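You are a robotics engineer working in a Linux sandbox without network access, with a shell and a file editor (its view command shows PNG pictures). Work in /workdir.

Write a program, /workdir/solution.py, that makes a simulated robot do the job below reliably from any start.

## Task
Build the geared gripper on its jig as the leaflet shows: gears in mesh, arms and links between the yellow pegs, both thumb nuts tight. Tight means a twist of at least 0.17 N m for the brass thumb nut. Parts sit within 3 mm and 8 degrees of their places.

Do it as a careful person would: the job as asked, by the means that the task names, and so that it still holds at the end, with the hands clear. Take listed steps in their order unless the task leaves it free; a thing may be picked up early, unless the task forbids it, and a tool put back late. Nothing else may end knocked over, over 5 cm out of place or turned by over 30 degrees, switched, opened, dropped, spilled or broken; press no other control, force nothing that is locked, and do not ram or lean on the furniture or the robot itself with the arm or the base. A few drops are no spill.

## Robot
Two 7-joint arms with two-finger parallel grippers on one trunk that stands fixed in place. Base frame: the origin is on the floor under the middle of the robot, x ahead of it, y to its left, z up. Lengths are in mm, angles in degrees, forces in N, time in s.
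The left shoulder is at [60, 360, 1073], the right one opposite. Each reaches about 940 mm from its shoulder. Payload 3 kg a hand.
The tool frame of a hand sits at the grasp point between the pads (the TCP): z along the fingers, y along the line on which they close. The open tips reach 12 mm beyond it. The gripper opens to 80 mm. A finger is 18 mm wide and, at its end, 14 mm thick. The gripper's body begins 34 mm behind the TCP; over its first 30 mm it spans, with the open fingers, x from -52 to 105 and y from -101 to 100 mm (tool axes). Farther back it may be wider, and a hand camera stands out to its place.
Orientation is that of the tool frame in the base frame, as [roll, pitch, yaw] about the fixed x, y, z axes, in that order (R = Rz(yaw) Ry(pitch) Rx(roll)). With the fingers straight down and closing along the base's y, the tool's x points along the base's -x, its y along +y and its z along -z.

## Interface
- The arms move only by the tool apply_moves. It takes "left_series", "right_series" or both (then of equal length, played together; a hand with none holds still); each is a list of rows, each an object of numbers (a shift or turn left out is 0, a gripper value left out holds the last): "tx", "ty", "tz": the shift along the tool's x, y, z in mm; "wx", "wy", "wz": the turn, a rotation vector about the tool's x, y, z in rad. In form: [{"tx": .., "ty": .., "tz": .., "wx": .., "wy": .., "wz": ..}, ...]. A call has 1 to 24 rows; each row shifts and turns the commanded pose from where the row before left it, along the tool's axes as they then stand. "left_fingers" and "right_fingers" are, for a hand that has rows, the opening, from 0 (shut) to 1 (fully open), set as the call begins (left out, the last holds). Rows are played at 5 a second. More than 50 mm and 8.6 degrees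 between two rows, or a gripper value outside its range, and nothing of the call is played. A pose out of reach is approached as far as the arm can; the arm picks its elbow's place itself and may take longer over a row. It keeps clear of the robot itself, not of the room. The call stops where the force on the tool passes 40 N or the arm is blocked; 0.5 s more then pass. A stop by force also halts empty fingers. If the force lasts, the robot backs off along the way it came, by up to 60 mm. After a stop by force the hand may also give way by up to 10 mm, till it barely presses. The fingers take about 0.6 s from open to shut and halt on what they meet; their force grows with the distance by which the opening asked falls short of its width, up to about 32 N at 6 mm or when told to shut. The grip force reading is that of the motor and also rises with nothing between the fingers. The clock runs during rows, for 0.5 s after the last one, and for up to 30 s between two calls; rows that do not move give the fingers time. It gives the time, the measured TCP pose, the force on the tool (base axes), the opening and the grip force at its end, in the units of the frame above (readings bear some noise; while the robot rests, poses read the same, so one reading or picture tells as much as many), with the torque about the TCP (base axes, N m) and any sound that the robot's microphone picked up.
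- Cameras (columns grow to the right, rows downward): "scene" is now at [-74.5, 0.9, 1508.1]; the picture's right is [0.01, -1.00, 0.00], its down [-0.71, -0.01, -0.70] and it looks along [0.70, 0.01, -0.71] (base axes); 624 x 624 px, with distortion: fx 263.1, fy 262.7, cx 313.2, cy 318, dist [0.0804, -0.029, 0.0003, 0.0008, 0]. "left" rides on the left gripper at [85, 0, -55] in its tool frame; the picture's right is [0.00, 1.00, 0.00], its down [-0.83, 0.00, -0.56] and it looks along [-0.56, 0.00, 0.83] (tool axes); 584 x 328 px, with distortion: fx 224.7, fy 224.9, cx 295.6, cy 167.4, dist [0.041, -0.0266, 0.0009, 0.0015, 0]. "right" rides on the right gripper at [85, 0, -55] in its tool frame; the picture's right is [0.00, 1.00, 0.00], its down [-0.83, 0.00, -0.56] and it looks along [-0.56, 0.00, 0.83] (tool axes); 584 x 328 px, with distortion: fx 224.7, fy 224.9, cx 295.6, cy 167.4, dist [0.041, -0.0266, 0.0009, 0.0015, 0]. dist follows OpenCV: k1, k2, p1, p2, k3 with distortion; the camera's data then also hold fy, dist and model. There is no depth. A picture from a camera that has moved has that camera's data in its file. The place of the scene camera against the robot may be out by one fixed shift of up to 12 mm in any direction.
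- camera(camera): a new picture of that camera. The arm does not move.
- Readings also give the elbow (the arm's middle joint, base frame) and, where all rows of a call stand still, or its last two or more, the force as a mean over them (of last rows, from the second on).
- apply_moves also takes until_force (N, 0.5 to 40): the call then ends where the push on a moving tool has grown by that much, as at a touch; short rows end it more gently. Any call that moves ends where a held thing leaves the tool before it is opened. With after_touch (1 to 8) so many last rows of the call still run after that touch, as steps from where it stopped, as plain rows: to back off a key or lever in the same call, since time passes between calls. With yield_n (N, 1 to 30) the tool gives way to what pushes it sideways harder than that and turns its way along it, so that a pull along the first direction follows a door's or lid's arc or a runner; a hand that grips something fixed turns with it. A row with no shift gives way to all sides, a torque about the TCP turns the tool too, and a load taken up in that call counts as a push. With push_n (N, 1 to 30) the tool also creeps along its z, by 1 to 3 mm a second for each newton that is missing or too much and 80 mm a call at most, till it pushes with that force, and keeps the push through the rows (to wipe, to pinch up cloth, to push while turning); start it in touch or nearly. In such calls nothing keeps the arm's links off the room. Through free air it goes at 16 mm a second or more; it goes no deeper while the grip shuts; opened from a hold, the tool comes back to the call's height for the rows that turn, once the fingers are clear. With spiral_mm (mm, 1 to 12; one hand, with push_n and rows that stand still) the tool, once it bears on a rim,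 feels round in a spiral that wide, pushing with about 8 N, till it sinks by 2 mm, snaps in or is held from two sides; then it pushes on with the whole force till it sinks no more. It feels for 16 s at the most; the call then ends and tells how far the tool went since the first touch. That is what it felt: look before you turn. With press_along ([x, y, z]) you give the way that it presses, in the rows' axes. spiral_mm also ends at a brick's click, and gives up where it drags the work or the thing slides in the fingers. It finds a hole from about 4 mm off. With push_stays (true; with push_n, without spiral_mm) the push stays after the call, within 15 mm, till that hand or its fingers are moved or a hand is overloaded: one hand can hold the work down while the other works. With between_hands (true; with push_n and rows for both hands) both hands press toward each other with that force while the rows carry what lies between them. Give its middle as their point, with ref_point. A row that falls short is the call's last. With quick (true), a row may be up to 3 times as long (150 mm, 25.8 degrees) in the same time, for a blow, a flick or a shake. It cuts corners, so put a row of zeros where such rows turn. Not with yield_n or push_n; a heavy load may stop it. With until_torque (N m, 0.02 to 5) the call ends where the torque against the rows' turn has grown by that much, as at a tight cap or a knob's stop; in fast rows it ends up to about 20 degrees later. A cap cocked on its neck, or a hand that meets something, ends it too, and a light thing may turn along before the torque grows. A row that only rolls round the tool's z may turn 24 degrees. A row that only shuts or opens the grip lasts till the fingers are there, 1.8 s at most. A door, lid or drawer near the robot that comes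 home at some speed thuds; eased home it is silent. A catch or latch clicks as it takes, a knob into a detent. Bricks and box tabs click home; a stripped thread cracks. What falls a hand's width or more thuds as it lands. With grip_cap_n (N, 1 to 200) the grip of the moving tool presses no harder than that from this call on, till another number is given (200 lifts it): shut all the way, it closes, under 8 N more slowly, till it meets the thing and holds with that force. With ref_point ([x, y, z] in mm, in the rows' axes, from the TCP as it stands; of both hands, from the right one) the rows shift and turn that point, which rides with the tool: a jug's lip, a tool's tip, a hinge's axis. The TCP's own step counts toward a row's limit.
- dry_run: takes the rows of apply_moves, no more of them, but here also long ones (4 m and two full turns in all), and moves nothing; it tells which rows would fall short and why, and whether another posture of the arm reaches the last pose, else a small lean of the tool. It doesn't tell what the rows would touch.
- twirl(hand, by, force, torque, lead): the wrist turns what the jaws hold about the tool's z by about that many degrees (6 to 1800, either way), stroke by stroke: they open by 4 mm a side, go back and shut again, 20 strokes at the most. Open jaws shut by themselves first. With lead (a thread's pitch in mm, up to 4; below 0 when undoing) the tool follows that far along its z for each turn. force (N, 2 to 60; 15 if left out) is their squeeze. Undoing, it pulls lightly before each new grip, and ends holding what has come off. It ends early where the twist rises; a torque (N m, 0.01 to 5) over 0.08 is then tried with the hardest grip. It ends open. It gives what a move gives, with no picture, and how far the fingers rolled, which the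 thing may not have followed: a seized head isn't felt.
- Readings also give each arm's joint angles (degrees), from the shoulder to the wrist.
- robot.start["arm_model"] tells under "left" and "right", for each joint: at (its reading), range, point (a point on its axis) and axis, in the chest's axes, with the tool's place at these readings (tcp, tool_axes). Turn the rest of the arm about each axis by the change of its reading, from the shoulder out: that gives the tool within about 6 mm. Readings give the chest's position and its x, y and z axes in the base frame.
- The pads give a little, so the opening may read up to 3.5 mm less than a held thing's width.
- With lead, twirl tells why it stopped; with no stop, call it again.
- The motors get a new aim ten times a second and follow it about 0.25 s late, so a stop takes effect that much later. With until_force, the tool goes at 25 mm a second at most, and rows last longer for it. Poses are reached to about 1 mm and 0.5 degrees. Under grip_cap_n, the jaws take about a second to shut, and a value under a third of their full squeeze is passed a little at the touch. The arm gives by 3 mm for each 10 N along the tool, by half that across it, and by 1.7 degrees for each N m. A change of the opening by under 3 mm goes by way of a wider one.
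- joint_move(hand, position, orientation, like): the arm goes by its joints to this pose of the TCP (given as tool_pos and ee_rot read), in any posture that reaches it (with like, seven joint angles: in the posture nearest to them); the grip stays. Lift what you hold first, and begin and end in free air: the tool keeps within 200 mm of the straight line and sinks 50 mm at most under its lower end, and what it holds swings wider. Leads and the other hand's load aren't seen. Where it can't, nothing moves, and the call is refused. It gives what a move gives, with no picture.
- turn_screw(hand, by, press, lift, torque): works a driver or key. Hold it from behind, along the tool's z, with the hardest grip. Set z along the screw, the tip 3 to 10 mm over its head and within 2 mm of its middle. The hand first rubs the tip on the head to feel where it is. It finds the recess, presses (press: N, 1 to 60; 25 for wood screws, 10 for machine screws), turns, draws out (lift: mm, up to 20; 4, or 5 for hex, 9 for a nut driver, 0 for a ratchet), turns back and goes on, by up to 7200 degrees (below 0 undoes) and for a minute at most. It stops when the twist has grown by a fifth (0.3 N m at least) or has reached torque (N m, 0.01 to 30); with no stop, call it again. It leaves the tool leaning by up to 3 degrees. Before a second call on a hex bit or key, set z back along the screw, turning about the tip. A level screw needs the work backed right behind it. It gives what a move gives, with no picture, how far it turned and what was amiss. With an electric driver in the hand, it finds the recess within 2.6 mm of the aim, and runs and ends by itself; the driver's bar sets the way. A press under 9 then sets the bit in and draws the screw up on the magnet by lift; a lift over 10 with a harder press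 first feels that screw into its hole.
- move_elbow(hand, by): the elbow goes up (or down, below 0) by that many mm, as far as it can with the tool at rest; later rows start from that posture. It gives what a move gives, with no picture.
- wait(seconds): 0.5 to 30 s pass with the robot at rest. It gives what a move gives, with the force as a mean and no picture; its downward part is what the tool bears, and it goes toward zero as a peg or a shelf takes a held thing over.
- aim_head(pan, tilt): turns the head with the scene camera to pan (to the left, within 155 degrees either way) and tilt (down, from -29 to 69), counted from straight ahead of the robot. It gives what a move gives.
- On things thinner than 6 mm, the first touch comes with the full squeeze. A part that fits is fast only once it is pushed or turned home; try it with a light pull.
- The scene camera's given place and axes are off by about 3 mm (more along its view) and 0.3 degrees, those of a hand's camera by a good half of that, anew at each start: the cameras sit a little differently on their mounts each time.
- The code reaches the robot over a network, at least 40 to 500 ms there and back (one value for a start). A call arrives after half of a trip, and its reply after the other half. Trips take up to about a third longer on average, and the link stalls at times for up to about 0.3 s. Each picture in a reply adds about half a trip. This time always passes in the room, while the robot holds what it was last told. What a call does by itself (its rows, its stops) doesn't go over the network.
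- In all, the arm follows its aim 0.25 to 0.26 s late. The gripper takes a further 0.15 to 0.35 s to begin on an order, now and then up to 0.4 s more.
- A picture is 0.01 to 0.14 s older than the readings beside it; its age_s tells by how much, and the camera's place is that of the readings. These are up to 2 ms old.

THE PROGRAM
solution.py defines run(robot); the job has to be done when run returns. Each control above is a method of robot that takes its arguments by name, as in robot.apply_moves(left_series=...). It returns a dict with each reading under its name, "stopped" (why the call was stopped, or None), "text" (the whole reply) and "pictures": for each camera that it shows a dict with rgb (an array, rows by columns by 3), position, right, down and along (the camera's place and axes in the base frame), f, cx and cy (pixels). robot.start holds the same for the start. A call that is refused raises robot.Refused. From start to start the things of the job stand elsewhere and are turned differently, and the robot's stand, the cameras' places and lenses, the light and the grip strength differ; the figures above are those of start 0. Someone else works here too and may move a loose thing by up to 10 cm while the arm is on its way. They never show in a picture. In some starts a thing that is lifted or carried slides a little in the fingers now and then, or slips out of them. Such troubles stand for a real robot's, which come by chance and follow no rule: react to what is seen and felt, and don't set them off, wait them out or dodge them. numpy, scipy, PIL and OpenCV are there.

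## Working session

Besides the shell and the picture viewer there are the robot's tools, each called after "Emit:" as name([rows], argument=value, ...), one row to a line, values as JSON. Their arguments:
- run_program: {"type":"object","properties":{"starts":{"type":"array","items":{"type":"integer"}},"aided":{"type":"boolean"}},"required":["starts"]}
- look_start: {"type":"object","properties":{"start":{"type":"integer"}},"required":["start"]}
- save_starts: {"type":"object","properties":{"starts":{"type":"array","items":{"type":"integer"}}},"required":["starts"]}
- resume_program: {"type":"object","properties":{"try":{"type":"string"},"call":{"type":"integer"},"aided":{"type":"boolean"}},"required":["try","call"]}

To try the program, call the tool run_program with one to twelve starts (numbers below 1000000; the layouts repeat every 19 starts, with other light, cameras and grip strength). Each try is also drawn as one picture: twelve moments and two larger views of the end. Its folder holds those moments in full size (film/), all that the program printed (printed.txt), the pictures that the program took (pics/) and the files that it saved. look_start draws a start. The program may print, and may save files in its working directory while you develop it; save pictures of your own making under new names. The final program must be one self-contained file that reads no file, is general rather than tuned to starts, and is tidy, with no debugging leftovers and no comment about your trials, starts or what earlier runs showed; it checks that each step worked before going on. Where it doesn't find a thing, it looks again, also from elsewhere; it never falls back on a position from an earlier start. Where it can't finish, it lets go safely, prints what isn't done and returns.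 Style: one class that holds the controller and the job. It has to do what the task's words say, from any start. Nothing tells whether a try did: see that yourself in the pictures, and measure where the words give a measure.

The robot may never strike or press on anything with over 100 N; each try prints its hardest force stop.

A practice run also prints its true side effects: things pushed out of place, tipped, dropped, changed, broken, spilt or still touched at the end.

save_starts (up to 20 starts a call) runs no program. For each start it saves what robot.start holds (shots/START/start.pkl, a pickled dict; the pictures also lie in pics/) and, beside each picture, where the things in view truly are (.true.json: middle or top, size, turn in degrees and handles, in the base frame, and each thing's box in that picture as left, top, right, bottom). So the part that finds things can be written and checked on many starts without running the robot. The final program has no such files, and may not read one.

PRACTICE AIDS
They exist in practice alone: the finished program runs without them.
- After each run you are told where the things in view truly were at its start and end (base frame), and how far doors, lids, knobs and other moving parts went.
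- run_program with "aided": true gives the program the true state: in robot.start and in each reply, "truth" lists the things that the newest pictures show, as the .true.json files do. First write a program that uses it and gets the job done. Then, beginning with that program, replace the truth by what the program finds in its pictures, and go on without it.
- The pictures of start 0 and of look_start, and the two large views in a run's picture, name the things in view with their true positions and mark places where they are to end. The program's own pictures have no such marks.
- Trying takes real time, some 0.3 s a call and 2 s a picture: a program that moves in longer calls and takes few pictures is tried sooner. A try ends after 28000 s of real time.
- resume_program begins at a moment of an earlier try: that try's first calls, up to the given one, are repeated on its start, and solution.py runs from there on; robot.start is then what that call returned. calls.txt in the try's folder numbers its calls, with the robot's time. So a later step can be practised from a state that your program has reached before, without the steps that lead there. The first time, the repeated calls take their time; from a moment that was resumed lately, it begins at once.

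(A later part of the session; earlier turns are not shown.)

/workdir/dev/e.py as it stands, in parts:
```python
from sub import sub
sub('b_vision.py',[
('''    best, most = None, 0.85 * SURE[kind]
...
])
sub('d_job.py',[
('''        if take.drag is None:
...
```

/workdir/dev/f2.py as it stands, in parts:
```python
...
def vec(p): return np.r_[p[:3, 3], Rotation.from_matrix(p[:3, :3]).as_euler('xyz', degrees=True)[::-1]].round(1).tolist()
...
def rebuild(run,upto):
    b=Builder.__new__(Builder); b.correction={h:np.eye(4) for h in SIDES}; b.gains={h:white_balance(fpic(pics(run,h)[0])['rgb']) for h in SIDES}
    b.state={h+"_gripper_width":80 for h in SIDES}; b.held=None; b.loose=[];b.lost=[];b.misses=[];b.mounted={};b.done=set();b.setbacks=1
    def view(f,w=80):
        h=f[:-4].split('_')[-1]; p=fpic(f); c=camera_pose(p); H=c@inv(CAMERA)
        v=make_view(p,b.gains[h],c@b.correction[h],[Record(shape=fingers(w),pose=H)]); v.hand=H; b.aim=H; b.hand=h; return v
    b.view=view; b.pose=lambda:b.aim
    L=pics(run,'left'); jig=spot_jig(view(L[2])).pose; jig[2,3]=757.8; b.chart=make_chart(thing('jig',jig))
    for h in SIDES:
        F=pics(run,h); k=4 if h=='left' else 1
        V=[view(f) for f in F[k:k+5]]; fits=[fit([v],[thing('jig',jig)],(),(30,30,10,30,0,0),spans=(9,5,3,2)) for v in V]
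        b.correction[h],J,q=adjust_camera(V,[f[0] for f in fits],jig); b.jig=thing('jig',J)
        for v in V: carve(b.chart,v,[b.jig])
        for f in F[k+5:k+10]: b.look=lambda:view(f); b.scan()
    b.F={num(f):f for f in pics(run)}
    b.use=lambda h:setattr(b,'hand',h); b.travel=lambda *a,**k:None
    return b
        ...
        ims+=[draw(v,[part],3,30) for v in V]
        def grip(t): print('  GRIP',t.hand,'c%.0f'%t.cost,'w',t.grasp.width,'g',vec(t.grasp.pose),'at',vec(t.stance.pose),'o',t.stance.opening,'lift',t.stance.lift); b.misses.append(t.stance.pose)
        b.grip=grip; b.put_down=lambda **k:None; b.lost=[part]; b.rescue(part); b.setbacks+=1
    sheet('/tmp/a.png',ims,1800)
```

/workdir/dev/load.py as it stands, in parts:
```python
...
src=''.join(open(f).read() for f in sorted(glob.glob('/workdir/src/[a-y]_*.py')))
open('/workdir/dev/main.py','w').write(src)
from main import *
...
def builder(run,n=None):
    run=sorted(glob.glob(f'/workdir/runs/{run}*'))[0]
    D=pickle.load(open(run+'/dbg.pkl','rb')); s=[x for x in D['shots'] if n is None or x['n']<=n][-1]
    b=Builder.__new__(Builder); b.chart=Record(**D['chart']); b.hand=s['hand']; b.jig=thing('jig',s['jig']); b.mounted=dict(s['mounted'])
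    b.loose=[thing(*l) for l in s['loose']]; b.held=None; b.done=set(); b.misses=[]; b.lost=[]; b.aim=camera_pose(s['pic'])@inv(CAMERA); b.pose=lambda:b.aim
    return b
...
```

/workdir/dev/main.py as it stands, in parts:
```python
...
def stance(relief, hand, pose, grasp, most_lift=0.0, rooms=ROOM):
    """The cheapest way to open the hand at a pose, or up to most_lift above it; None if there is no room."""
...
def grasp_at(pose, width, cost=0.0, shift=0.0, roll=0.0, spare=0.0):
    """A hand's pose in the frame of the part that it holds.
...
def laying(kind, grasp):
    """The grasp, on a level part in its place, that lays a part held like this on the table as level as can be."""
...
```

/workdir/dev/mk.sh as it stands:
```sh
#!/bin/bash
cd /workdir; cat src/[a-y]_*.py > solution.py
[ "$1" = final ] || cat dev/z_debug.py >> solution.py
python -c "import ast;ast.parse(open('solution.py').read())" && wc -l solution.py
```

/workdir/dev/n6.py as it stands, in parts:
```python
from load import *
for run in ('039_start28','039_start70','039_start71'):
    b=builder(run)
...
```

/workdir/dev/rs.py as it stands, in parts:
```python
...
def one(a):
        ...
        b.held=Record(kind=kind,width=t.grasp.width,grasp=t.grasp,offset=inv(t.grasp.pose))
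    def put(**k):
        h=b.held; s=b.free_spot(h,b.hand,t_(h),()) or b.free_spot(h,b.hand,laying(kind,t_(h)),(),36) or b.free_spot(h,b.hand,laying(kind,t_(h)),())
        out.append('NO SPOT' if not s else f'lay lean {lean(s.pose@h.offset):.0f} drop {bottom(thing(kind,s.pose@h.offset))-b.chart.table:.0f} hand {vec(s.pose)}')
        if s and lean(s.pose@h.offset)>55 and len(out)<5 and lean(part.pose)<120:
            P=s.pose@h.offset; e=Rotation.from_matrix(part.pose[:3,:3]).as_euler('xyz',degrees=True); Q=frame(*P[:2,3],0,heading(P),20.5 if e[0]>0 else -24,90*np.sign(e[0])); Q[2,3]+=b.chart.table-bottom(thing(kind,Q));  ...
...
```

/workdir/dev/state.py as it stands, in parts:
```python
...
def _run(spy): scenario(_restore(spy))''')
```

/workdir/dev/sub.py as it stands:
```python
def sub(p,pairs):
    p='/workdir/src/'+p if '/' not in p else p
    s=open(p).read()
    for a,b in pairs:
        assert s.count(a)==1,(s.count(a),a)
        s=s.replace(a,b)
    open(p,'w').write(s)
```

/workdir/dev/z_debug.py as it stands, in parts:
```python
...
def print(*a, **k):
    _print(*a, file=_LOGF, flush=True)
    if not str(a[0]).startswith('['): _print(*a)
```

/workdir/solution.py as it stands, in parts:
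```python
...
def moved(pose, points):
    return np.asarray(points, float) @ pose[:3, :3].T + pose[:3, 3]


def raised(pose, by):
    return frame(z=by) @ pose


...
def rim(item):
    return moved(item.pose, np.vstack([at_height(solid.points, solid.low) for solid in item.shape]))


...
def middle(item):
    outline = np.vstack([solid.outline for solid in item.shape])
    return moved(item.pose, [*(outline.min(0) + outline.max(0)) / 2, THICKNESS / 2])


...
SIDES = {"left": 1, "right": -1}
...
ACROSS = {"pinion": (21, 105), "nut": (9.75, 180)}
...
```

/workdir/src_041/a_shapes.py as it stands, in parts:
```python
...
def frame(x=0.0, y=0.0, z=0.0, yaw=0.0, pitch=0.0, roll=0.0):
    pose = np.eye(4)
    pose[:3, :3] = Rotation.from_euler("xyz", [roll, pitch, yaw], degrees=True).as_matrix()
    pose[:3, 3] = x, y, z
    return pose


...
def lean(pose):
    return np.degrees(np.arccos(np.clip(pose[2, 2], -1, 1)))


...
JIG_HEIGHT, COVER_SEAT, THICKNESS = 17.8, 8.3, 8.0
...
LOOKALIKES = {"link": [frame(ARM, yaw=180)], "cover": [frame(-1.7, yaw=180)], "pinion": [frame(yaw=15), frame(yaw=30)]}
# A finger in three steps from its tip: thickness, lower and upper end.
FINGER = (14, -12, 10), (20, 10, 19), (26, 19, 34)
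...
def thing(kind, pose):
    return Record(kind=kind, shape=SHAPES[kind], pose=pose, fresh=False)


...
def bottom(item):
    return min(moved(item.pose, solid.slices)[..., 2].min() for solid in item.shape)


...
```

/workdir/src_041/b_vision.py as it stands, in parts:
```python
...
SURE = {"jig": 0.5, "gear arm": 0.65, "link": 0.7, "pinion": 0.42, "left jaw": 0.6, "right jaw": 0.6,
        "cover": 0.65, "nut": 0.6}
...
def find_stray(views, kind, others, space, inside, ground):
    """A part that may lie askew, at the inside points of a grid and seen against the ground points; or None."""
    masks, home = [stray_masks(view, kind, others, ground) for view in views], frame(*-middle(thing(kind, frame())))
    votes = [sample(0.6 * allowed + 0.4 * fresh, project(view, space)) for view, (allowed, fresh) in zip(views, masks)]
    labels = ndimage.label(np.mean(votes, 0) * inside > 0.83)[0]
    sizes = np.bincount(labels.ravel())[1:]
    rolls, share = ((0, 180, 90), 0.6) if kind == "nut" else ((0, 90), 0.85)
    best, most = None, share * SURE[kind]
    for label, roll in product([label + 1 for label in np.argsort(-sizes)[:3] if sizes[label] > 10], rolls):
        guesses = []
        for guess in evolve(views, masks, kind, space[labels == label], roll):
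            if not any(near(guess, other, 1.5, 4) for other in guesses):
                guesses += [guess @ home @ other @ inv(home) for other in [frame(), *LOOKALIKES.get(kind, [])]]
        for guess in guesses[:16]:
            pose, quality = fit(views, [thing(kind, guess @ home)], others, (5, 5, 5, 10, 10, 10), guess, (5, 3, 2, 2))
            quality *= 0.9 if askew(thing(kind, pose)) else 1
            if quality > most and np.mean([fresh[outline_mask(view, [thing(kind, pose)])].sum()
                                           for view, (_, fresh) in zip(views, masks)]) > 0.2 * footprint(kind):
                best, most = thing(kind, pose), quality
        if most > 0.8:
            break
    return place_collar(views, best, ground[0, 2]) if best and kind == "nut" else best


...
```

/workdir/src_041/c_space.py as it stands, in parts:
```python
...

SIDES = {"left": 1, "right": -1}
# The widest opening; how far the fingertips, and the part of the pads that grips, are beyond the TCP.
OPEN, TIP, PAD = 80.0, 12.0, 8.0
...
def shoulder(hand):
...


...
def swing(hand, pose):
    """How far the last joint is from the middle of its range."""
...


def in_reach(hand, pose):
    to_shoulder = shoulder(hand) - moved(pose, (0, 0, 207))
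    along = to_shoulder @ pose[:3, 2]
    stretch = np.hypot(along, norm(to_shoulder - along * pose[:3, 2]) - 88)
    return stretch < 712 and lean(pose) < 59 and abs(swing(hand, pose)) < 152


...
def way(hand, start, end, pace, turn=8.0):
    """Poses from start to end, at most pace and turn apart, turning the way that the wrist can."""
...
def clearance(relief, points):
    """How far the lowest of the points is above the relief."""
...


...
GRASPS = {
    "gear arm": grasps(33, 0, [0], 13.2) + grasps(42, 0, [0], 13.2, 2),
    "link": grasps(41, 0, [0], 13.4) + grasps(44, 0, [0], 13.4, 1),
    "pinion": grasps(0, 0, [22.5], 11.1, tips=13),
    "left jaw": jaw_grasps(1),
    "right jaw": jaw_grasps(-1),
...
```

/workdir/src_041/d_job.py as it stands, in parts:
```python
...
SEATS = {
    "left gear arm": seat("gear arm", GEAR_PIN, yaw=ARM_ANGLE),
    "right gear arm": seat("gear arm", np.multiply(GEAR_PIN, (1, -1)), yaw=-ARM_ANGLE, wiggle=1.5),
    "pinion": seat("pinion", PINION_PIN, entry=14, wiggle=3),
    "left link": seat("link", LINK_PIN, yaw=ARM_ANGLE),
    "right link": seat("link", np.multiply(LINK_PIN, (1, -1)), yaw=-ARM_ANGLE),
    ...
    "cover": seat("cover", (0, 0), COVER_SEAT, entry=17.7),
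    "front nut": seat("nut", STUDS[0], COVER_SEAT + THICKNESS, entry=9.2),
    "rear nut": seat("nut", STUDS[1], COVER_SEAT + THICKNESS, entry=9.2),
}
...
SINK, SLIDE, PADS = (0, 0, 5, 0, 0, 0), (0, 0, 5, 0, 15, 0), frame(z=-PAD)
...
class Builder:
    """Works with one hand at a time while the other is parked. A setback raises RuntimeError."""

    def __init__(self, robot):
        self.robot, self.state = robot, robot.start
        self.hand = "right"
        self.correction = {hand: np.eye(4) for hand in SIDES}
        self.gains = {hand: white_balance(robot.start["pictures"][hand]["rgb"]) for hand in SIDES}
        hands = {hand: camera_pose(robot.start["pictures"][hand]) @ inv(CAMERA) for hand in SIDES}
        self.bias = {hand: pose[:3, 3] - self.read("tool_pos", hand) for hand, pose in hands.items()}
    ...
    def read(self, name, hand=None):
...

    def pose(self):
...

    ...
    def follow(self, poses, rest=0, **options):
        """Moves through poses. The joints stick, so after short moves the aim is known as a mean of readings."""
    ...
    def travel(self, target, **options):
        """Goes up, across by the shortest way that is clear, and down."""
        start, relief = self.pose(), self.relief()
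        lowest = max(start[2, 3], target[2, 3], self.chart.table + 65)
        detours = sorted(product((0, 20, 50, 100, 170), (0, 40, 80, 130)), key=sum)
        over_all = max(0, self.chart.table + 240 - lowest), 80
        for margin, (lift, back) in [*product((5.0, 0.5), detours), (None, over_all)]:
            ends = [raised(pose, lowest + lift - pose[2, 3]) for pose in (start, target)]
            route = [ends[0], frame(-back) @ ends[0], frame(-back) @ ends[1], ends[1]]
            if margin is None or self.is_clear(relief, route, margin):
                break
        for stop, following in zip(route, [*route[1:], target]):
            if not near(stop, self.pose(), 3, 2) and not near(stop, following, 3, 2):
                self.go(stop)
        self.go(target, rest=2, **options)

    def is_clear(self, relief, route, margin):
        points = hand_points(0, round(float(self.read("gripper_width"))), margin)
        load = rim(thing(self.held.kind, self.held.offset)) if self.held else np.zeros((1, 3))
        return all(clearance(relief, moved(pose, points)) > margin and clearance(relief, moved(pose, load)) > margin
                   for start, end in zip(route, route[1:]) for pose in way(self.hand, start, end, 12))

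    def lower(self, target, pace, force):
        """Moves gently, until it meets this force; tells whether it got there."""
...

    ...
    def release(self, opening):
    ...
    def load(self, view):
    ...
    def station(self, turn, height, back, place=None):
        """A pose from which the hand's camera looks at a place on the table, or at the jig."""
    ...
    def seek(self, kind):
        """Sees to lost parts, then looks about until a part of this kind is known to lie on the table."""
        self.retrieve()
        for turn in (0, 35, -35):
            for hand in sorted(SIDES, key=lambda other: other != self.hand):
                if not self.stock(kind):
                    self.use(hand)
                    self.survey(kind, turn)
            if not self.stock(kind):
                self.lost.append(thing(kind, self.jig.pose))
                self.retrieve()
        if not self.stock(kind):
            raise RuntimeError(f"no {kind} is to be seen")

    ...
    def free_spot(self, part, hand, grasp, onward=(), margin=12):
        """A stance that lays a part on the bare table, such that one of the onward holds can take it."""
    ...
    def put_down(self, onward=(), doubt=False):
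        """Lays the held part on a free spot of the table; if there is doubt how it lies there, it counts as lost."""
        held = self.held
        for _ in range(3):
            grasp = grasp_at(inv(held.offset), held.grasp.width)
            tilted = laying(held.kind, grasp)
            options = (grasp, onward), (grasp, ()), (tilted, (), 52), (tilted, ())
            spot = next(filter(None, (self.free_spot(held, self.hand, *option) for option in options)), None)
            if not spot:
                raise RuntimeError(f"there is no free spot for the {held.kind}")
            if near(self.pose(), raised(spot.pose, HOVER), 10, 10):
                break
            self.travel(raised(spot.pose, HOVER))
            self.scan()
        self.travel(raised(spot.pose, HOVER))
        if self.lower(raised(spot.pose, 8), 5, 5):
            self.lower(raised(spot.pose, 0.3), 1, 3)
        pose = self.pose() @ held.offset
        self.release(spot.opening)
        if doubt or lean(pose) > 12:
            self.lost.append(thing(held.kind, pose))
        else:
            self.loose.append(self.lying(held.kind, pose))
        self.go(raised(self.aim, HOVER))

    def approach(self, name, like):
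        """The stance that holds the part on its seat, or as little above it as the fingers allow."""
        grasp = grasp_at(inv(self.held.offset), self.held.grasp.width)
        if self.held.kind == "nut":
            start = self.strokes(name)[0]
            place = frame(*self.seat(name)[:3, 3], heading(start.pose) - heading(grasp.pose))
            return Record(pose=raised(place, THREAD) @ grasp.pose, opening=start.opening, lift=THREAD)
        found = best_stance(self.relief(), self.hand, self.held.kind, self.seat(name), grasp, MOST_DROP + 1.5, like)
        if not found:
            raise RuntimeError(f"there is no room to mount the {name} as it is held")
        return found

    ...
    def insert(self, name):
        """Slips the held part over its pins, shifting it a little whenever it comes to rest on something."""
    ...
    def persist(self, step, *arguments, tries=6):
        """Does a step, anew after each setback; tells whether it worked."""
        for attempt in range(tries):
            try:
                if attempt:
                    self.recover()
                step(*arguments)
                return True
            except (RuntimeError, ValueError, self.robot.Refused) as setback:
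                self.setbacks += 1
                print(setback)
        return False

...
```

View /tmp/a.png

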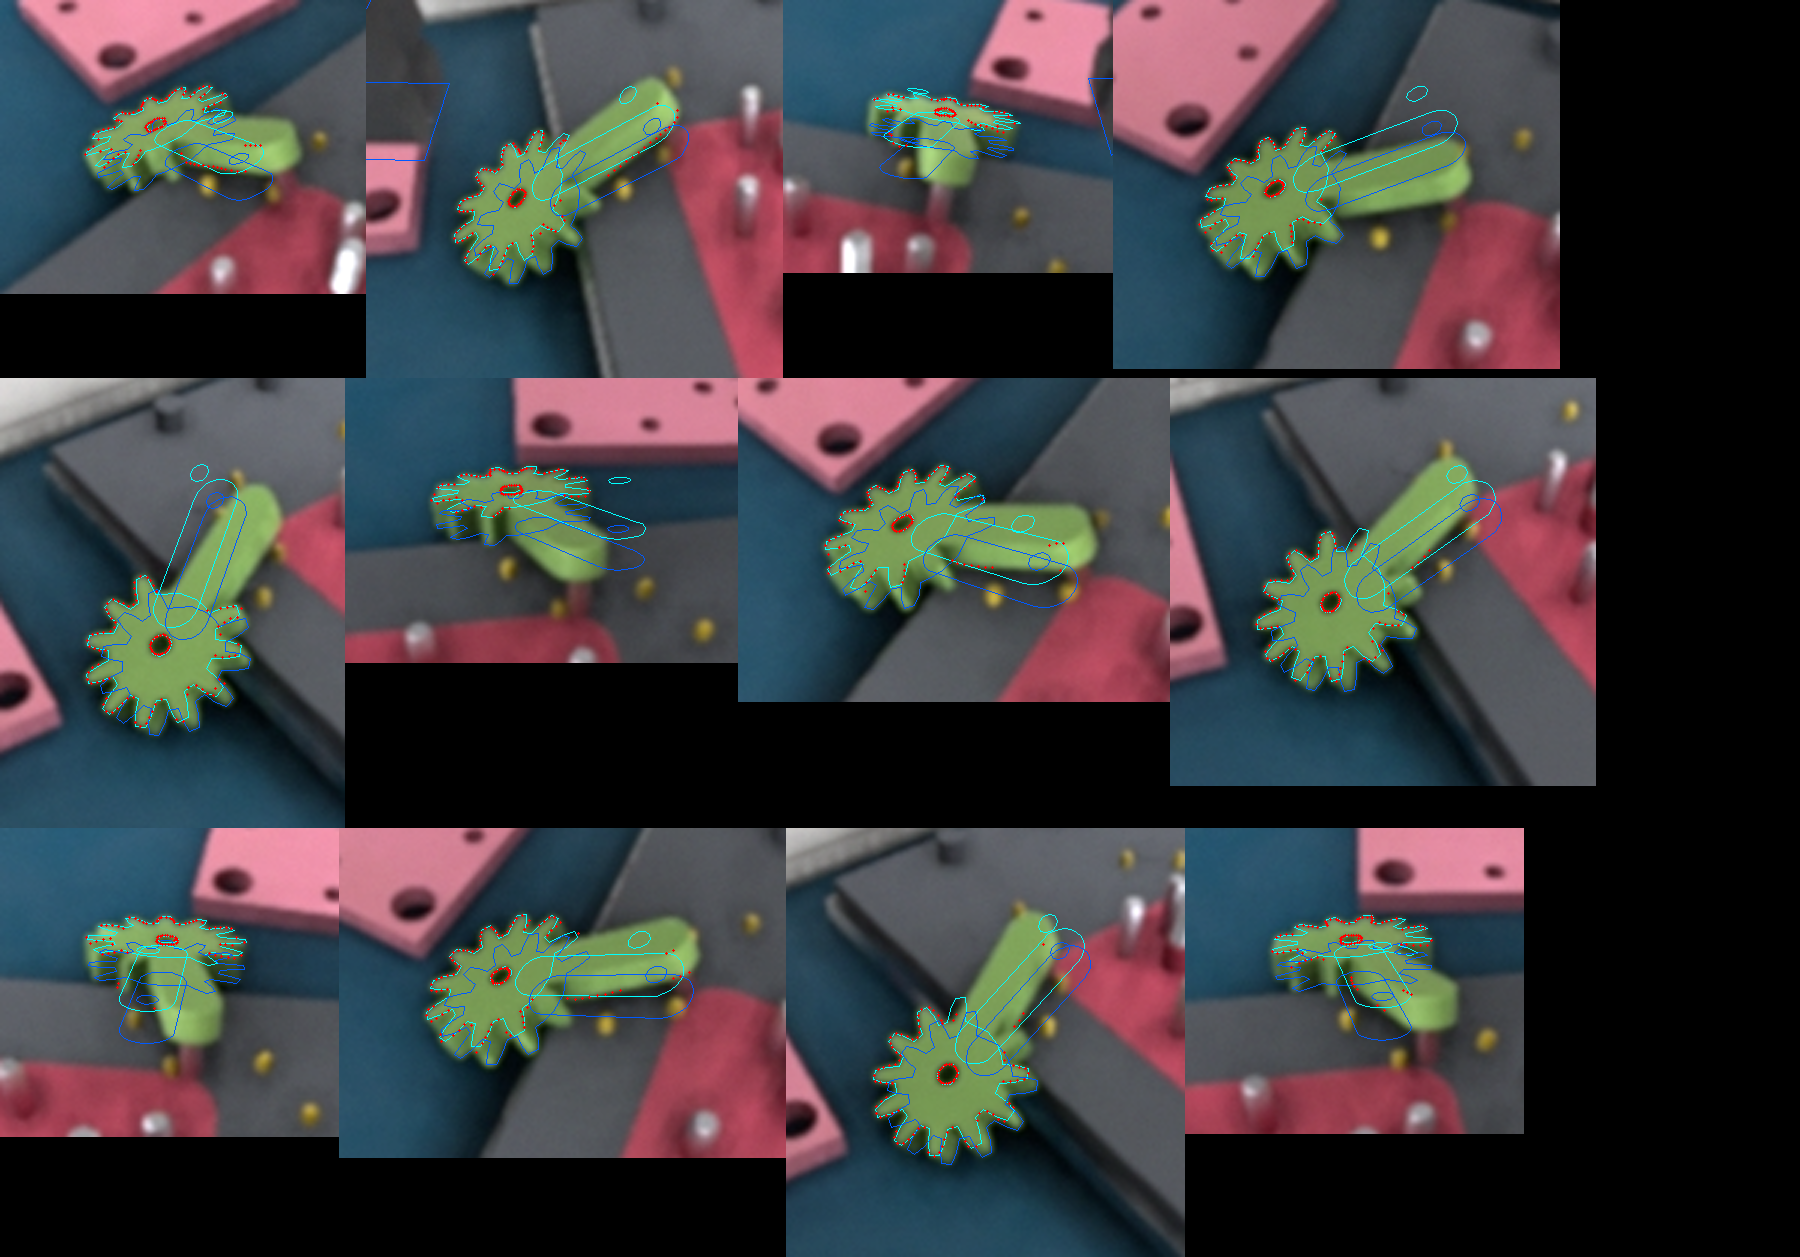

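```bash
cd /workdir; cat > /tmp/ed.py <<'EOF'
import sys; sys.path.insert(0,'/workdir/dev')
from sub import sub
sub('a_shapes.py',[
('''# A finger in three steps''','''OVERTURNED = {"gear arm": [frame(z=THICKNESS, roll=180)]}
# A finger in three steps'''),
])
sub('b_vision.py',[
('''    best, most = None, share * SURE[kind]
''','''    twins = [frame(), *LOOKALIKES.get(kind, []), *OVERTURNED.get(kind, [])]
    best, most = None, share * SURE[kind]
'''),
('''[guess @ home @ other @ inv(home) for other in [frame(), *LOOKALIKES.get(kind, [])]]''','''[guess @ home @ twin @ inv(home) for twin in twins]'''),
('''guesses[:16]:''','''guesses[:24 if kind in OVERTURNED else 16]:'''),
])
sub('d_job.py',[
('''product((0, 20, 50, 100, 170), (0, 40, 80, 130))''','''product((0, 10, 20, 35, 60, 100, 170), (0, 40, 80, 130))'''),
('''    def is_clear(self, relief, route, margin):
''','''    def is_clear(self, relief, route, margin):
        """Whether the hand and its load keep this margin; the load's far ends keep more, as they may droop."""
'''),
('''if self.held else np.zeros((1, 3))
''','''if self.held else np.zeros((1, 3))
        load[:, 2] -= margin / 25 * norm(load[:, :2], axis=1)
'''),
('''            raise RuntimeError(f"no {kind} is to be seen")''','''            raise LookupError(f"no {kind} is to be seen")'''),
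('''        """Does a step, anew after each setback; tells whether it worked."""
        for attempt in range(tries):
''','''        """Does a step, anew after each setback, but with two vain searches at most; tells whether it worked."""
        searches = 0
        for attempt in range(tries):
'''),
('''            except (RuntimeError, ValueError, self.robot.Refused) as setback:
                self.setbacks += 1
                print(setback)
''','''            except (RuntimeError, LookupError, ValueError, self.robot.Refused) as setback:
                self.setbacks += 1
                searches += isinstance(setback, LookupError)
                print(setback)
            if searches == 2:
                break
'''),
('''while the other is parked. A setback raises RuntimeError."""''','''while the other is parked. Setbacks are raised, and the step is done anew."""'''),
])
EOF
python /tmp/ed.py; grep -n -A6 "^def rim" src/*.py; cd dev; python - <<'EOF'
s=open('f2.py').read()
s=s.replace("b.misses.append(t.stance.pose)","b.held=Record(kind='gear arm',width=t.grasp.width,grasp=t.grasp,offset=inv(t.grasp.pose))")
s=s.replace("b.grip=grip; b.put_down=lambda **k:None;","""def put(**k):
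            h=b.held; g=grasp_at(inv(h.offset),h.grasp.width); s=b.free_spot(h,b.hand,g,()) or b.free_spot(h,b.hand,laying(h.kind,g),(),52) or b.free_spot(h,b.hand,laying(h.kind,g),())
            print('   NO SPOT' if not s else f'   lay {vec(s.pose@h.offset)} lean {lean(s.pose@h.offset):.0f} drop {bottom(thing(h.kind,s.pose@h.offset))-b.chart.table:.0f} hand {vec(s.pose)}'); b.held=None
        b.grip=grip; b.put_down=put;""")
open('f2.py','w').write(s)
EOF
time timeout 400 python f2.py; grep -h "HUNTED \(link\|gear arm\)" ../runs/*/log.txt | sed 's/.*HUNTED //' | cut -c1-150 | awk '!s[substr($0,1,22)]++' | head -60
```

```text
src/a_shapes.py:203:def rim(item):
src/a_shapes.py-204-    return moved(item.pose, np.vstack([at_height(solid.points, solid.low) for solid in item.shape]))
src/a_shapes.py-205-
src/a_shapes.py-206-
src/a_shapes.py-207-def bottom(item):
src/a_shapes.py-208-    return min(moved(item.pose, solid.slices)[..., 2].min() for solid in item.shape)
src/a_shapes.py-209-
[('gear arm', array([573., 265., 744.])), ('left jaw', array([ 692., -139.,  744.])), ('link', array([ 595., -134.,  744.])), ('link', array([ 589., -190.,  744.])), ('pinion', array([533., -77., 744.])), ('cover', array([712., 126., 744.])), ('nut', array([661., 297., 744.])), ('nut', array([668., 228., 744.])), ('right jaw', array([ 695., -243.,  744.]))]
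(100, 103, 106) ([660.1, 68.0, 757.4, -79.9, -27.5, 175.6], array([662.34,  53.81, 760.43]), np.float64(152.18053137908387))
  GRIP right c56 w 13.2 g [47.7, -0.0, -1.7, 180.0, 45.0, 180.0] at [667.5, 27.2, 780.9, 96.9, -17.4, 4.0] o 25.2 lift 0.0
   lay [577.0, 139.1, 762.3, 0.0, -73.8, -44.7] lean 79 drop 0 hand [591.4, 137.9, 807.7, -60.2, 55.0, -20.0]
(121, 124, 127) ([659.1, 70.7, 757.1, -73.3, -24.9, 173.3], array([662.84,  56.63, 759.45]), np.float64(154.24448842828158))
  GRIP right c59 w 13.2 g [46.0, 0.0, -2.9, 180.0, 30.0, 180.0] at [671.1, 32.0, 779.1, 103.3, -4.9, 6.1] o 25.2 lift 0.0
   lay [574.3, 138.0, 763.2, 0.0, -78.2, -106.3] lean 93 drop -0 hand [582.8, 135.2, 808.4, -123.2, 55.0, -20.0]
(141, 145, 147) ([659.5, 70.8, 756.8, -73.9, -25.1, 173.3], array([663.05,  56.76, 759.2 ]), np.float64(154.0939176272698))
  GRIP right c59 w 13.2 g [46.0, 0.0, -2.9, 180.0, 30.0, 180.0] at [671.0, 32.1, 778.9, 102.8, -4.7, 6.1] o 25.2 lift 0.0
   lay [574.3, 138.0, 763.2, 0.0, -78.2, -106.3] lean 93 drop -0 hand [582.8, 135.2, 808.4, -123.2, 55.0, -20.0]
(193, 196, 198) ([658.5, 70.4, 757.0, -69.1, -24.8, 171.2], array([663.14,  56.62, 759.34]), np.float64(153.818746760699))
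  GRIP right c59 w 13.2 g [46.0, 0.0, -2.9, 180.0, 30.0, 180.0] at [673.4, 32.7, 778.9, 106.5, -4.9, 8.0] o 25.2 lift 0.0
   lay [574.3, 138.0, 763.2, 0.0, -78.2, -106.3] lean 93 drop -0 hand [582.8, 135.2, 808.4, -123.2, 55.0, -20.0]
gear arm [749.65, -13.03, 760.4, 165.6, 2.49, 10.0] [736.  -9. 764.] [([736.0, -7.0, 770.0], 166.0, 11)]
gear arm [678.84, 30.77, 739.5, -12.99, -0.2, -0.25] [693.  28. 744.] [([693.0, 27.0, 750.0], -13.0, 0)]
gear arm [666.25, -97.91, 758.66, -0.87, -3.3, 1.75] [680. -98. 763.] [([680.0, -99.0, 770.0], -1.0, 4)]
link [732.15, -79.81, 761.53, 12.23, 1.88, 8.83] [754. -76. 765.] [([754.0, -72.0, 763.0], -168.0, 120)]
link [832.31, 42.89, 743.46, -50.59, 27.86, -25.34] [847.  27. 736.] [([754.0, -68.0, 764.0], -168.0, 90)]
gear arm [711.0, 37.38, 740.24, -152.71, 0.03, -0.02] [698.  31. 744.] [([698.0, 30.0, 750.0], -153.0, 0)]
gear arm [649.12, -107.31, 757.82, -55.0, 0.81, 0.4] [ 657. -119.  762.] [([657.0, -120.0, 768.0], -55.0, 1)]
link [680.67, -92.04, 765.89, 19.81, 0.04, 1.44] [702. -85. 770.] [([702.0, -85.0, 776.0], 20.0, 0)]
link [767.97, -131.07, 757.56, 119.61, -1.23, -0.06] [ 757. -112.  762.] [([757.0, -112.0, 768.0], 120.0, 1)]
gear arm [605.59, 82.41, 739.26, -16.74, -0.08, 0.41] [619.  78. 743.] [([619.0, 79.0, 750.0], -17.0, 0)]
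gear arm [606.38, 31.84, 762.62, -3.62, -8.83, -12.51] [620.  32. 769.] [([643.0, 19.0, 768.0], 38.0, 0)]
link [788.12, 86.44, 743.25, 91.58, -1.32, 71.62] [791. 109. 745.] [([686.0, 20.0, 770.0], 16.0, 32)]
link [662.85, 18.52, 761.0, 15.68, 0.21, 30.19] [685.  23. 764.] [([686.0, 20.0, 770.0], 16.0, 32)]
link [720.43, -1.46, 757.05, -77.64, -0.0, 3.31] [725. -23. 761.] [([726.0, -23.0, 768.0], -77.0, 0)]
gear arm [590.11, 189.69, 738.9, -38.3, 0.1, 0.67] [601. 181. 743.] [([643.0, 69.0, 768.0], 38.0, 0)]
gear arm [714.21, 126.08, 740.5, 154.51, 0.11, -0.12] [701. 132. 744.] []
link [585.86, -154.9, 739.38, 58.86, 0.01, -0.8] [ 597. -136.  743.] []
gear arm [578.62, 120.38, 740.0, 8.83, 0.08, 0.22] [593. 123. 744.] []
link [571.81, -126.25, 739.88, 7.22, -0.01, -0.63] [ 594. -123.  744.] []
link [588.1, -161.33, 740.34, 68.65, 0.13, -1.86] [ 596. -141.  744.] []
gear arm [695.59, 248.37, 739.3, -24.68, -0.34, 0.01] [708. 242. 743.] []
link [665.45, -4.21, 776.94, 45.09, 20.88, 13.52] [682.  11. 773.] []
link [605.7, 95.68, 739.86, 0.41, -0.07, -1.05] [628.  96. 744.] []
real	0m50.646s
user	0m49.002s
sys	0m2.088s
```

```bash
cd /workdir; cat > /tmp/ed.py <<'EOF'
import sys; sys.path.insert(0,'/workdir/dev')
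from sub import sub
sub('d_job.py',[
('''        pose = self.pose() @ held.offset
        self.release(spot.opening)
''','''        pose = self.pose() @ held.offset
        if held.kind not in ACROSS and 65 < lean(pose) < 115 and abs(held.offset[1, 2]) < 0.5:
            self.tip_over(thing(held.kind, pose))
        self.release(spot.opening)
'''),
('''    def approach(self, name, like):
''','''    def tip_over(self, part):
        """Leans the held part, which stands on end, toward its underside; it pivots between the pads."""
        edge, pads, axis = rim(part), (self.pose() @ PADS)[:3, 3], self.pose()[:3, 1]
        lever = pads - edge[edge[:, 2].argmin()]
        angle = (lean(part.pose) - 55) * np.sign(np.cross(part.pose[:3, 2], (0, 0, 1)) @ axis)
        turns = Rotation.from_rotvec(np.outer(np.linspace(0, angle, 16), axis), degrees=True)
        self.lower(raised(self.aim, -5), 0.5, 3)
        self.follow([frame(*turned - lever) @ self.aim for turned in turns.apply(lever)], until_force=12)

    def approach(self, name, like):
'''),
])
EOF
python /tmp/ed.py; cd dev; cat > state2.py <<'EOF'
from f2 import *
import base64,zlib
b=rebuild('041_start72',76)
loose=[(p.kind,p.pose) for p in b.loose if norm(middle(p)[:2]-(578,117))>20]
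print('_STATE=%r'%base64.b64encode(zlib.compress(pickle.dumps(dict(chart=vars(b.chart),jig=b.jig.pose,loose=loose,cor=b.correction,gains=b.gains)))))
print('''def _run(spy):
    import base64,zlib
    S=_pk.loads(zlib.decompress(base64.b64decode(_STATE)))
    st=dict(spy.start); st['pictures']={h:spy.r.camera(camera=h)['pictures'][h] for h in SIDES}; spy.start=st
    b=Builder(spy); b.chart=Record(**S['chart']); b.jig=thing('jig',S['jig']); b.hand='right'; b.correction=S['cor']; b.gains=S['gains']; b.aim=b.pose(); b.loose=[thing(*l) for l in S['loose']]
    b.lost=[thing('gear arm',frame(640,20,790))]
    old=b.rescue; n=[0]
    def rescue(p):
        n[0]+=1
        if n[0]>3: raise SystemError
        old(p)
    b.rescue=rescue
    b.persist(b.retrieve,tries=2)''')
EOF
cd ..; dev/mk.sh; (cd dev; python state2.py) >> solution.py; awk 'length>120' src/*.py
```

```text
1887 solution.py
```

Emit:
resume_program(try="041_start72", call=79, aided=true)

```text
start 72: the program ran to its end; ended at 197 s after 35 calls; force stops 0; side effects: none; picture: runs/042_start72/film.png
truly, at the start (base frame, mm): gear arm middle [578.0, 117.0, 750.0], turned -127.0 degrees; straight link middle [596.0, -134.0, 750.0], turned 1.0 degrees; left jaw middle [692.0, -139.0, 751.0], turned -88.0 degrees; gear arm middle [573.0, 264.0, 750.0], turned -105.0 degrees; straight link middle [590.0, -190.0, 750.0], turned -1.0 degrees; right jaw middle [696.0, -243.0, 751.0], turned 48.0 degrees; drive pinion middle [533.0, -77.0, 753.0], turned 109.0 degrees; cover plate middle [712.0, 126.0, 744.0], turned -96.0 degrees; brass thumb nut middle [669.0, 227.0, 747.0], turned 170.0 degrees; brass thumb nut middle [662.0, 296.0, 747.0], turned -17.0 degrees; ink pad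 middle [600.0, -450.0, 808.0], turned -90.0 degrees; rubber stamp middle [760.0, -440.0, 839.0], turned -90.0 degrees; blue lead middle [603.0, 395.0, 743.0]; blue plug middle [692.0, 369.0, 746.0], turned -90.0 degrees; gripper jig middle [667.0, -10.0, 762.0], turned -90.0 degrees; gripper leaflet middle [833.0, 8.0, 889.0], turned -90.0 degrees
truly, at the end (base frame, mm): gear arm middle [557.0, 168.0, 750.0], turned 115.0 degrees; straight link middle [596.0, -134.0, 750.0], turned 1.0 degrees; left jaw middle [692.0, -139.0, 751.0], turned -88.0 degrees; gear arm middle [573.0, 264.0, 750.0], turned -105.0 degrees; straight link middle [590.0, -190.0, 750.0], turned -1.0 degrees; right jaw middle [696.0, -243.0, 751.0], turned 48.0 degrees; drive pinion middle [533.0, -77.0, 753.0], turned 109.0 degrees; cover plate middle [712.0, 126.0, 744.0], turned -96.0 degrees; brass thumb nut middle [669.0, 227.0, 747.0], turned 170.0 degrees; brass thumb nut middle [662.0, 296.0, 747.0], turned -17.0 degrees; gripper jig middle [667.0, -10.0, 762.0], turned -90.0 degrees; blue lead middle [603.0, 395.0, 743.0]; blue plug middle [692.0, 369.0, 746.0], turned -90.0 degrees; gripper leaflet middle [833.0, 8.0, 889.0], turned -90.0 degrees; red lead middle [604.0, 525.0, 743.0]; blue plug middle [692.0, 421.0, 746.0], turned -90.0 degrees
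the right hand falls short of [571. 134. 853.]
the right hand falls short of [573. 133. 884.]
```

```bash
cd /workdir; cut -c1-330 runs/042_start72/log.txt
```

```text
[ 129.8 #0] HUNT gear arm [654.0, 20.0, 794.0]
[ 132.5 #1]    joints right [645.41, 14.48, 849.77, 32.4] [42.9, 41.9, -12.2, 91.4, 11.0, 48.1, -6.2] elbow [274.0, -189.0, 1258.0]
[ 136.8 #4]    joints right [614.81, 39.98, 838.37, -27.2] [55.4, 43.3, -22.9, 94.1, 21.2, 47.1, 50.6] elbow [241.0, -155.0, 1251.0]
[ 141.6 #6]    joints right [656.51, -25.62, 838.17, 92.4] [30.5, 40.3, -1.4, 95.1, 0.8, 44.5, -63.5] elbow [290.0, -226.0, 1259.0]
[ 141.6 #7] HUNTED gear arm [659.93, 68.06, 757.84, -79.91, -27.58, 175.53] [662.  54. 761.] [([662.0, 51.0, 756.0], -80.0, 152)]
[ 153.8 #8]    joints right [666.81, 27.18, 836.37, 96.8] [20.2, 46.6, 11.5, 86.7, 13.5, 45.8, -78.7] elbow [324.0, -245.0, 1233.0]
[ 153.8 #8] grip right gear arm grasp [47.66, -0.0, -1.66, 180.0, 45.0, 180.0] at [667.32, 27.24, 781.37, 96.78, -17.31, 4.15] open 25.2
[ 161.7 #14]    fit measure_hold gear arm q 0.00 [-0.0, 0.0, 0.0, 0.0, 0.0, -0.0]
[ 161.7 #14]    fit measure_hold gear arm q 0.00 [0.0, 0.0, 0.0, 0.0, 0.0, -0.0]
[ 161.7 #14] held gear arm 12.1 [32.73, 0.14, -35.34, -179.78, -44.93, 179.68] ref [32.73, 0.14, -35.34, -179.78, -44.93, 179.68]
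[ 161.7 #14] put down
[ 168.1 #16]    joints right [573.81, 155.48, 862.97, 150.7] [64.2, 65.1, -11.9, 55.2, -41.6, 86.7, -70.5] elbow [214.0, -78.0, 1134.0]
[ 168.1 #17] scan right gear arm(573,265,-105) left jaw(692,-139,2) link(595,-134,2) link(589,-190,-1) pinion(533,-78,20) cover(712,125,-6) nut(661,297,5) nut(669,227,4) right jaw(695,-243,138)
[ 170.6 #18]    joints right [573.81, 155.48, 862.97, 150.6] [64.2, 65.1, -11.9, 55.2, -41.6, 86.7, -70.5] elbow [214.0, -78.0, 1134.0]
[ 175.8 #21]    reply TOUCH [] [574.6, 155.0, 808.0] F [0.3, -0.4, 0.5] T [0.01, -0.05, 0.05]
[ 181.7 #22] release [555.41, 172.18, 802.67, 150.7, 55.7, 20.1] F [-0.3  0.6  8.8] w 12.3
[ 185.1 #24] HUNT gear arm [578.0, 141.0, 777.0]
[ 185.1 #25]    reply None ['right hand out of reach, approached as far as the arm can: row 3 (row 3: the arm is stretched; short by 2.0 mm and 6.0 degrees)'] [557.1, 166.4, 854.0] F [0.0, 0.4, 0.5] T [0.01, -0.03, -0.01]
[ 186.6 #26]    reply None ['right hand out of reach, approached as far as the arm can: row 1 (row 1: the arm is stretched; short by 2.0 mm and 5.0 degrees)'] [556.0, 166.0, 853.8] F [-0.1, -0.9, 0.4] T [0.01, 0.0, -0.01]
[ 188.0 #27]    reply None ['right hand out of reach, approached as far as the arm can: row 1 (row 1: the arm is stretched; short by 2.0 mm and 5.0 degrees)'] [556.0, 163.9, 853.4] F [0.0, 0.1, 0.0] T [0.0, -0.02, -0.02]
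the right hand falls short of [571. 134. 853.]
[ 189.3 #27] RECOVER
[ 189.3 #27] release [555.61, 163.68, 853.37, 137.2, 47.9, 17.5] F [0.  0.1 0. ] w 25.5
[ 193.7 #30] HUNT gear arm [578.0, 141.0, 777.0]
[ 193.7 #31]    reply None ['right hand out of reach, approached as far as the arm can: row 1 (row 1: the arm is stretched; short by 2.0 mm and 3.0 degrees)'] [555.5, 161.9, 882.9] F [0.5, -0.3, -0.3] T [-0.03, -0.04, -0.01]
[ 194.8 #32]    reply None ['right hand out of reach, approached as far as the arm can: row 1 (row 1: the arm is stretched; short by 2.0 mm and 3.0 degrees)'] [554.6, 159.7, 882.8] F [-0.6, -1.0, -0.3] T [0.04, 0.0, -0.02]
[ 195.9 #33]    reply None ['right hand out of reach, approached as far as the arm can: row 1 (row 1: the arm is stretched; short by 2.0 mm and 3.0 degrees)'] [554.2, 157.4, 882.1] F [0.1, 0.5, -0.5] T [-0.03, 0.02, -0.03]
the right hand falls short of [573. 133. 884.]
[ 197.0 #33] cpu 11.302353146
```

```bash
cd /workdir; cat > /tmp/ed.py <<'EOF'
import sys; sys.path.insert(0,'/workdir/dev')
from sub import sub
sub('c_space.py',[
('''def in_reach(hand, pose):
    to_shoulder = shoulder(hand) - moved(pose, (0, 0, 207))
    along = to_shoulder @ pose[:3, 2]
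    stretch = np.hypot(along, norm(to_shoulder - along * pose[:3, 2]) - 88)
    return stretch < 712 and lean(pose) < 59 and abs(swing(hand, pose)) < 152
''','''def stretch(hand, pose):
    """How far the wrist is from the shoulder."""
    to_shoulder = shoulder(hand) - moved(pose, (0, 0, 207))
    along = to_shoulder @ pose[:3, 2]
    return np.hypot(along, norm(to_shoulder - along * pose[:3, 2]) - 88)


def in_reach(hand, pose):
    return stretch(hand, pose) < REACH and lean(pose) < 59 and abs(swing(hand, pose)) < 152
'''),
('''SIDES = {"left": 1, "right": -1}
''','''SIDES, REACH = {"left": 1, "right": -1}, 712.0
'''),
])
sub('d_job.py',[
('''        return all(clearance(relief, moved(pose, points)) > margin and clearance(relief, moved(pose, load)) > margin
                   for start''','''        points = np.vstack([points, load])
        reach = max(REACH, stretch(self.hand, route[0]), stretch(self.hand, route[-1])) + 1
        return all(stretch(self.hand, pose) < reach and clearance(relief, moved(pose, points)) > margin
                   for start'''),
('''"""Whether the hand and its load keep this margin; the load's far ends keep more, as they may droop."""''','''"""Whether the hand stays in reach and keeps this margin; its load's far ends keep more, as they may droop."""'''),
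])
EOF
python /tmp/ed.py; cd dev; cat > f3.py <<'EOF'
from f2 import *
b=builder('042_start72'); b.state={h+"_gripper_width":25 for h in SIDES}
print(stretch('right',frame(555.6,163.7,853.4,137.2,47.9,17.5)), stretch('right',frame(555.4,172.2,857,150.7,55.7,20.1)))
def go(t,**k): print('  go',vec(t),'stretch max %.0f'%max(stretch(b.hand,p) for p in way(b.hand,b.aim,t,12))); b.aim=t
b.go=go
b.aim=frame(555.4,172.2,857,150.7,55.7,20.1); t=time.time(); b.travel(b.station(0,92,10,np.array([578,141.]))); print(time.time()-t)
b=builder('039_start71'); b.state={h+"_gripper_width":15 for h in SIDES}; b.go=go; b.hand='right'; b.loose=[]
names=list(SEATS)
for name,st in (('left gear arm',(578,60,754,0)),('pinion',(560,-250,765,0)),('left link',(600,-200,754,0)),('left jaw',(720,-200,754,0)),('right jaw',(652,44,754,170)),('cover',(710,80,754,0)),('front nut',(710,150,759,0)),('rear nut',(710,150,759,0))):
    b.mounted={n:SEATS[n].pose for n in names[:names.index(name)]}; k=SEATS[name].kind; g=GRASPS[k][0]; b.held=Record(kind=k,offset=inv(g.pose),grasp=g,width=g.width); b.aim=frame(*st)
    b.state={h+"_gripper_width":g.width for h in SIDES}
    T=b.approach(name,None); print(name); t=time.time(); b.travel(raised(T.pose,SEATS[name].entry+16-T.lift)); print('  %.2f s'%(time.time()-t))
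EOF
python f3.py; cd ..; dev/mk.sh final; awk 'length>120' solution.py
```

```text
718.3087618885417 700.3648753065451
  go [475.4, 172.2, 857.0, 150.7, 55.7, 20.1] stretch max 700
  go [490.8, 134.0, 857.0, 44.0, 0.0, 0.0] stretch max 695
  go [570.8, 134.0, 857.0, 44.0, 0.0, 0.0] stretch max 623
  go [570.8, 134.0, 849.8, 44.0, 0.0, 0.0] stretch max 623
0.03513765335083008
left gear arm
  go [578.0, 60.0, 806.5, 0.0, 0.0, 0.0] stretch max 590
  go [656.3, -19.9, 806.5, 37.5, 0.0, 0.0] stretch max 601
  0.01 s
pinion
  go [560.0, -250.0, 812.7, 0.0, 0.0, 0.0] stretch max 436
  go [596.8, -80.0, 812.7, 22.5, 0.0, 0.0] stretch max 520
  0.01 s
left link
  go [600.0, -200.0, 816.5, 0.0, 0.0, 0.0] stretch max 488
  go [696.4, -26.0, 816.5, 37.5, 0.0, 0.0] stretch max 633
  go [696.4, -26.0, 806.5, 37.5, 0.0, 0.0] stretch max 634
  0.01 s
left jaw
  go [720.0, -200.0, 818.2, 0.0, 0.0, 0.0] stretch max 602
  go [682.4, -18.3, 818.2, -18.0, 0.0, 0.0] stretch max 624
  go [682.4, -18.3, 808.2, -18.0, 0.0, 0.0] stretch max 625
  0.01 s
right jaw
  go [652.0, 44.0, 828.2, 170.0, 0.0, 0.0] stretch max 639
  go [682.4, -101.6, 828.2, 18.1, 0.0, 0.0] stretch max 630
  go [682.4, -101.6, 808.2, 18.1, 0.0, 0.0] stretch max 589
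  0.02 s
cover
  go [710.0, 80.0, 814.2, 0.0, 0.0, 0.0] stretch max 706
  go [620.1, -60.0, 814.2, 0.0, 0.0, 0.0] stretch max 699
  0.01 s
front nut
  go [710.0, 150.0, 818.7, 0.0, 0.0, 0.0] stretch max 746
  go [650.9, -60.0, 818.7, -148.1, 0.0, 0.0] stretch max 740
  0.01 s
rear nut
  go [710.0, 150.0, 818.7, 0.0, 0.0, 0.0] stretch max 746
  go [597.3, -46.0, 818.7, -144.7, 0.0, 0.0] stretch max 740
  0.01 s
1816 solution.py
```

```bash
cd /workdir; rm -rf src_043; cp -r src src_043
```

```text
(no output)
```

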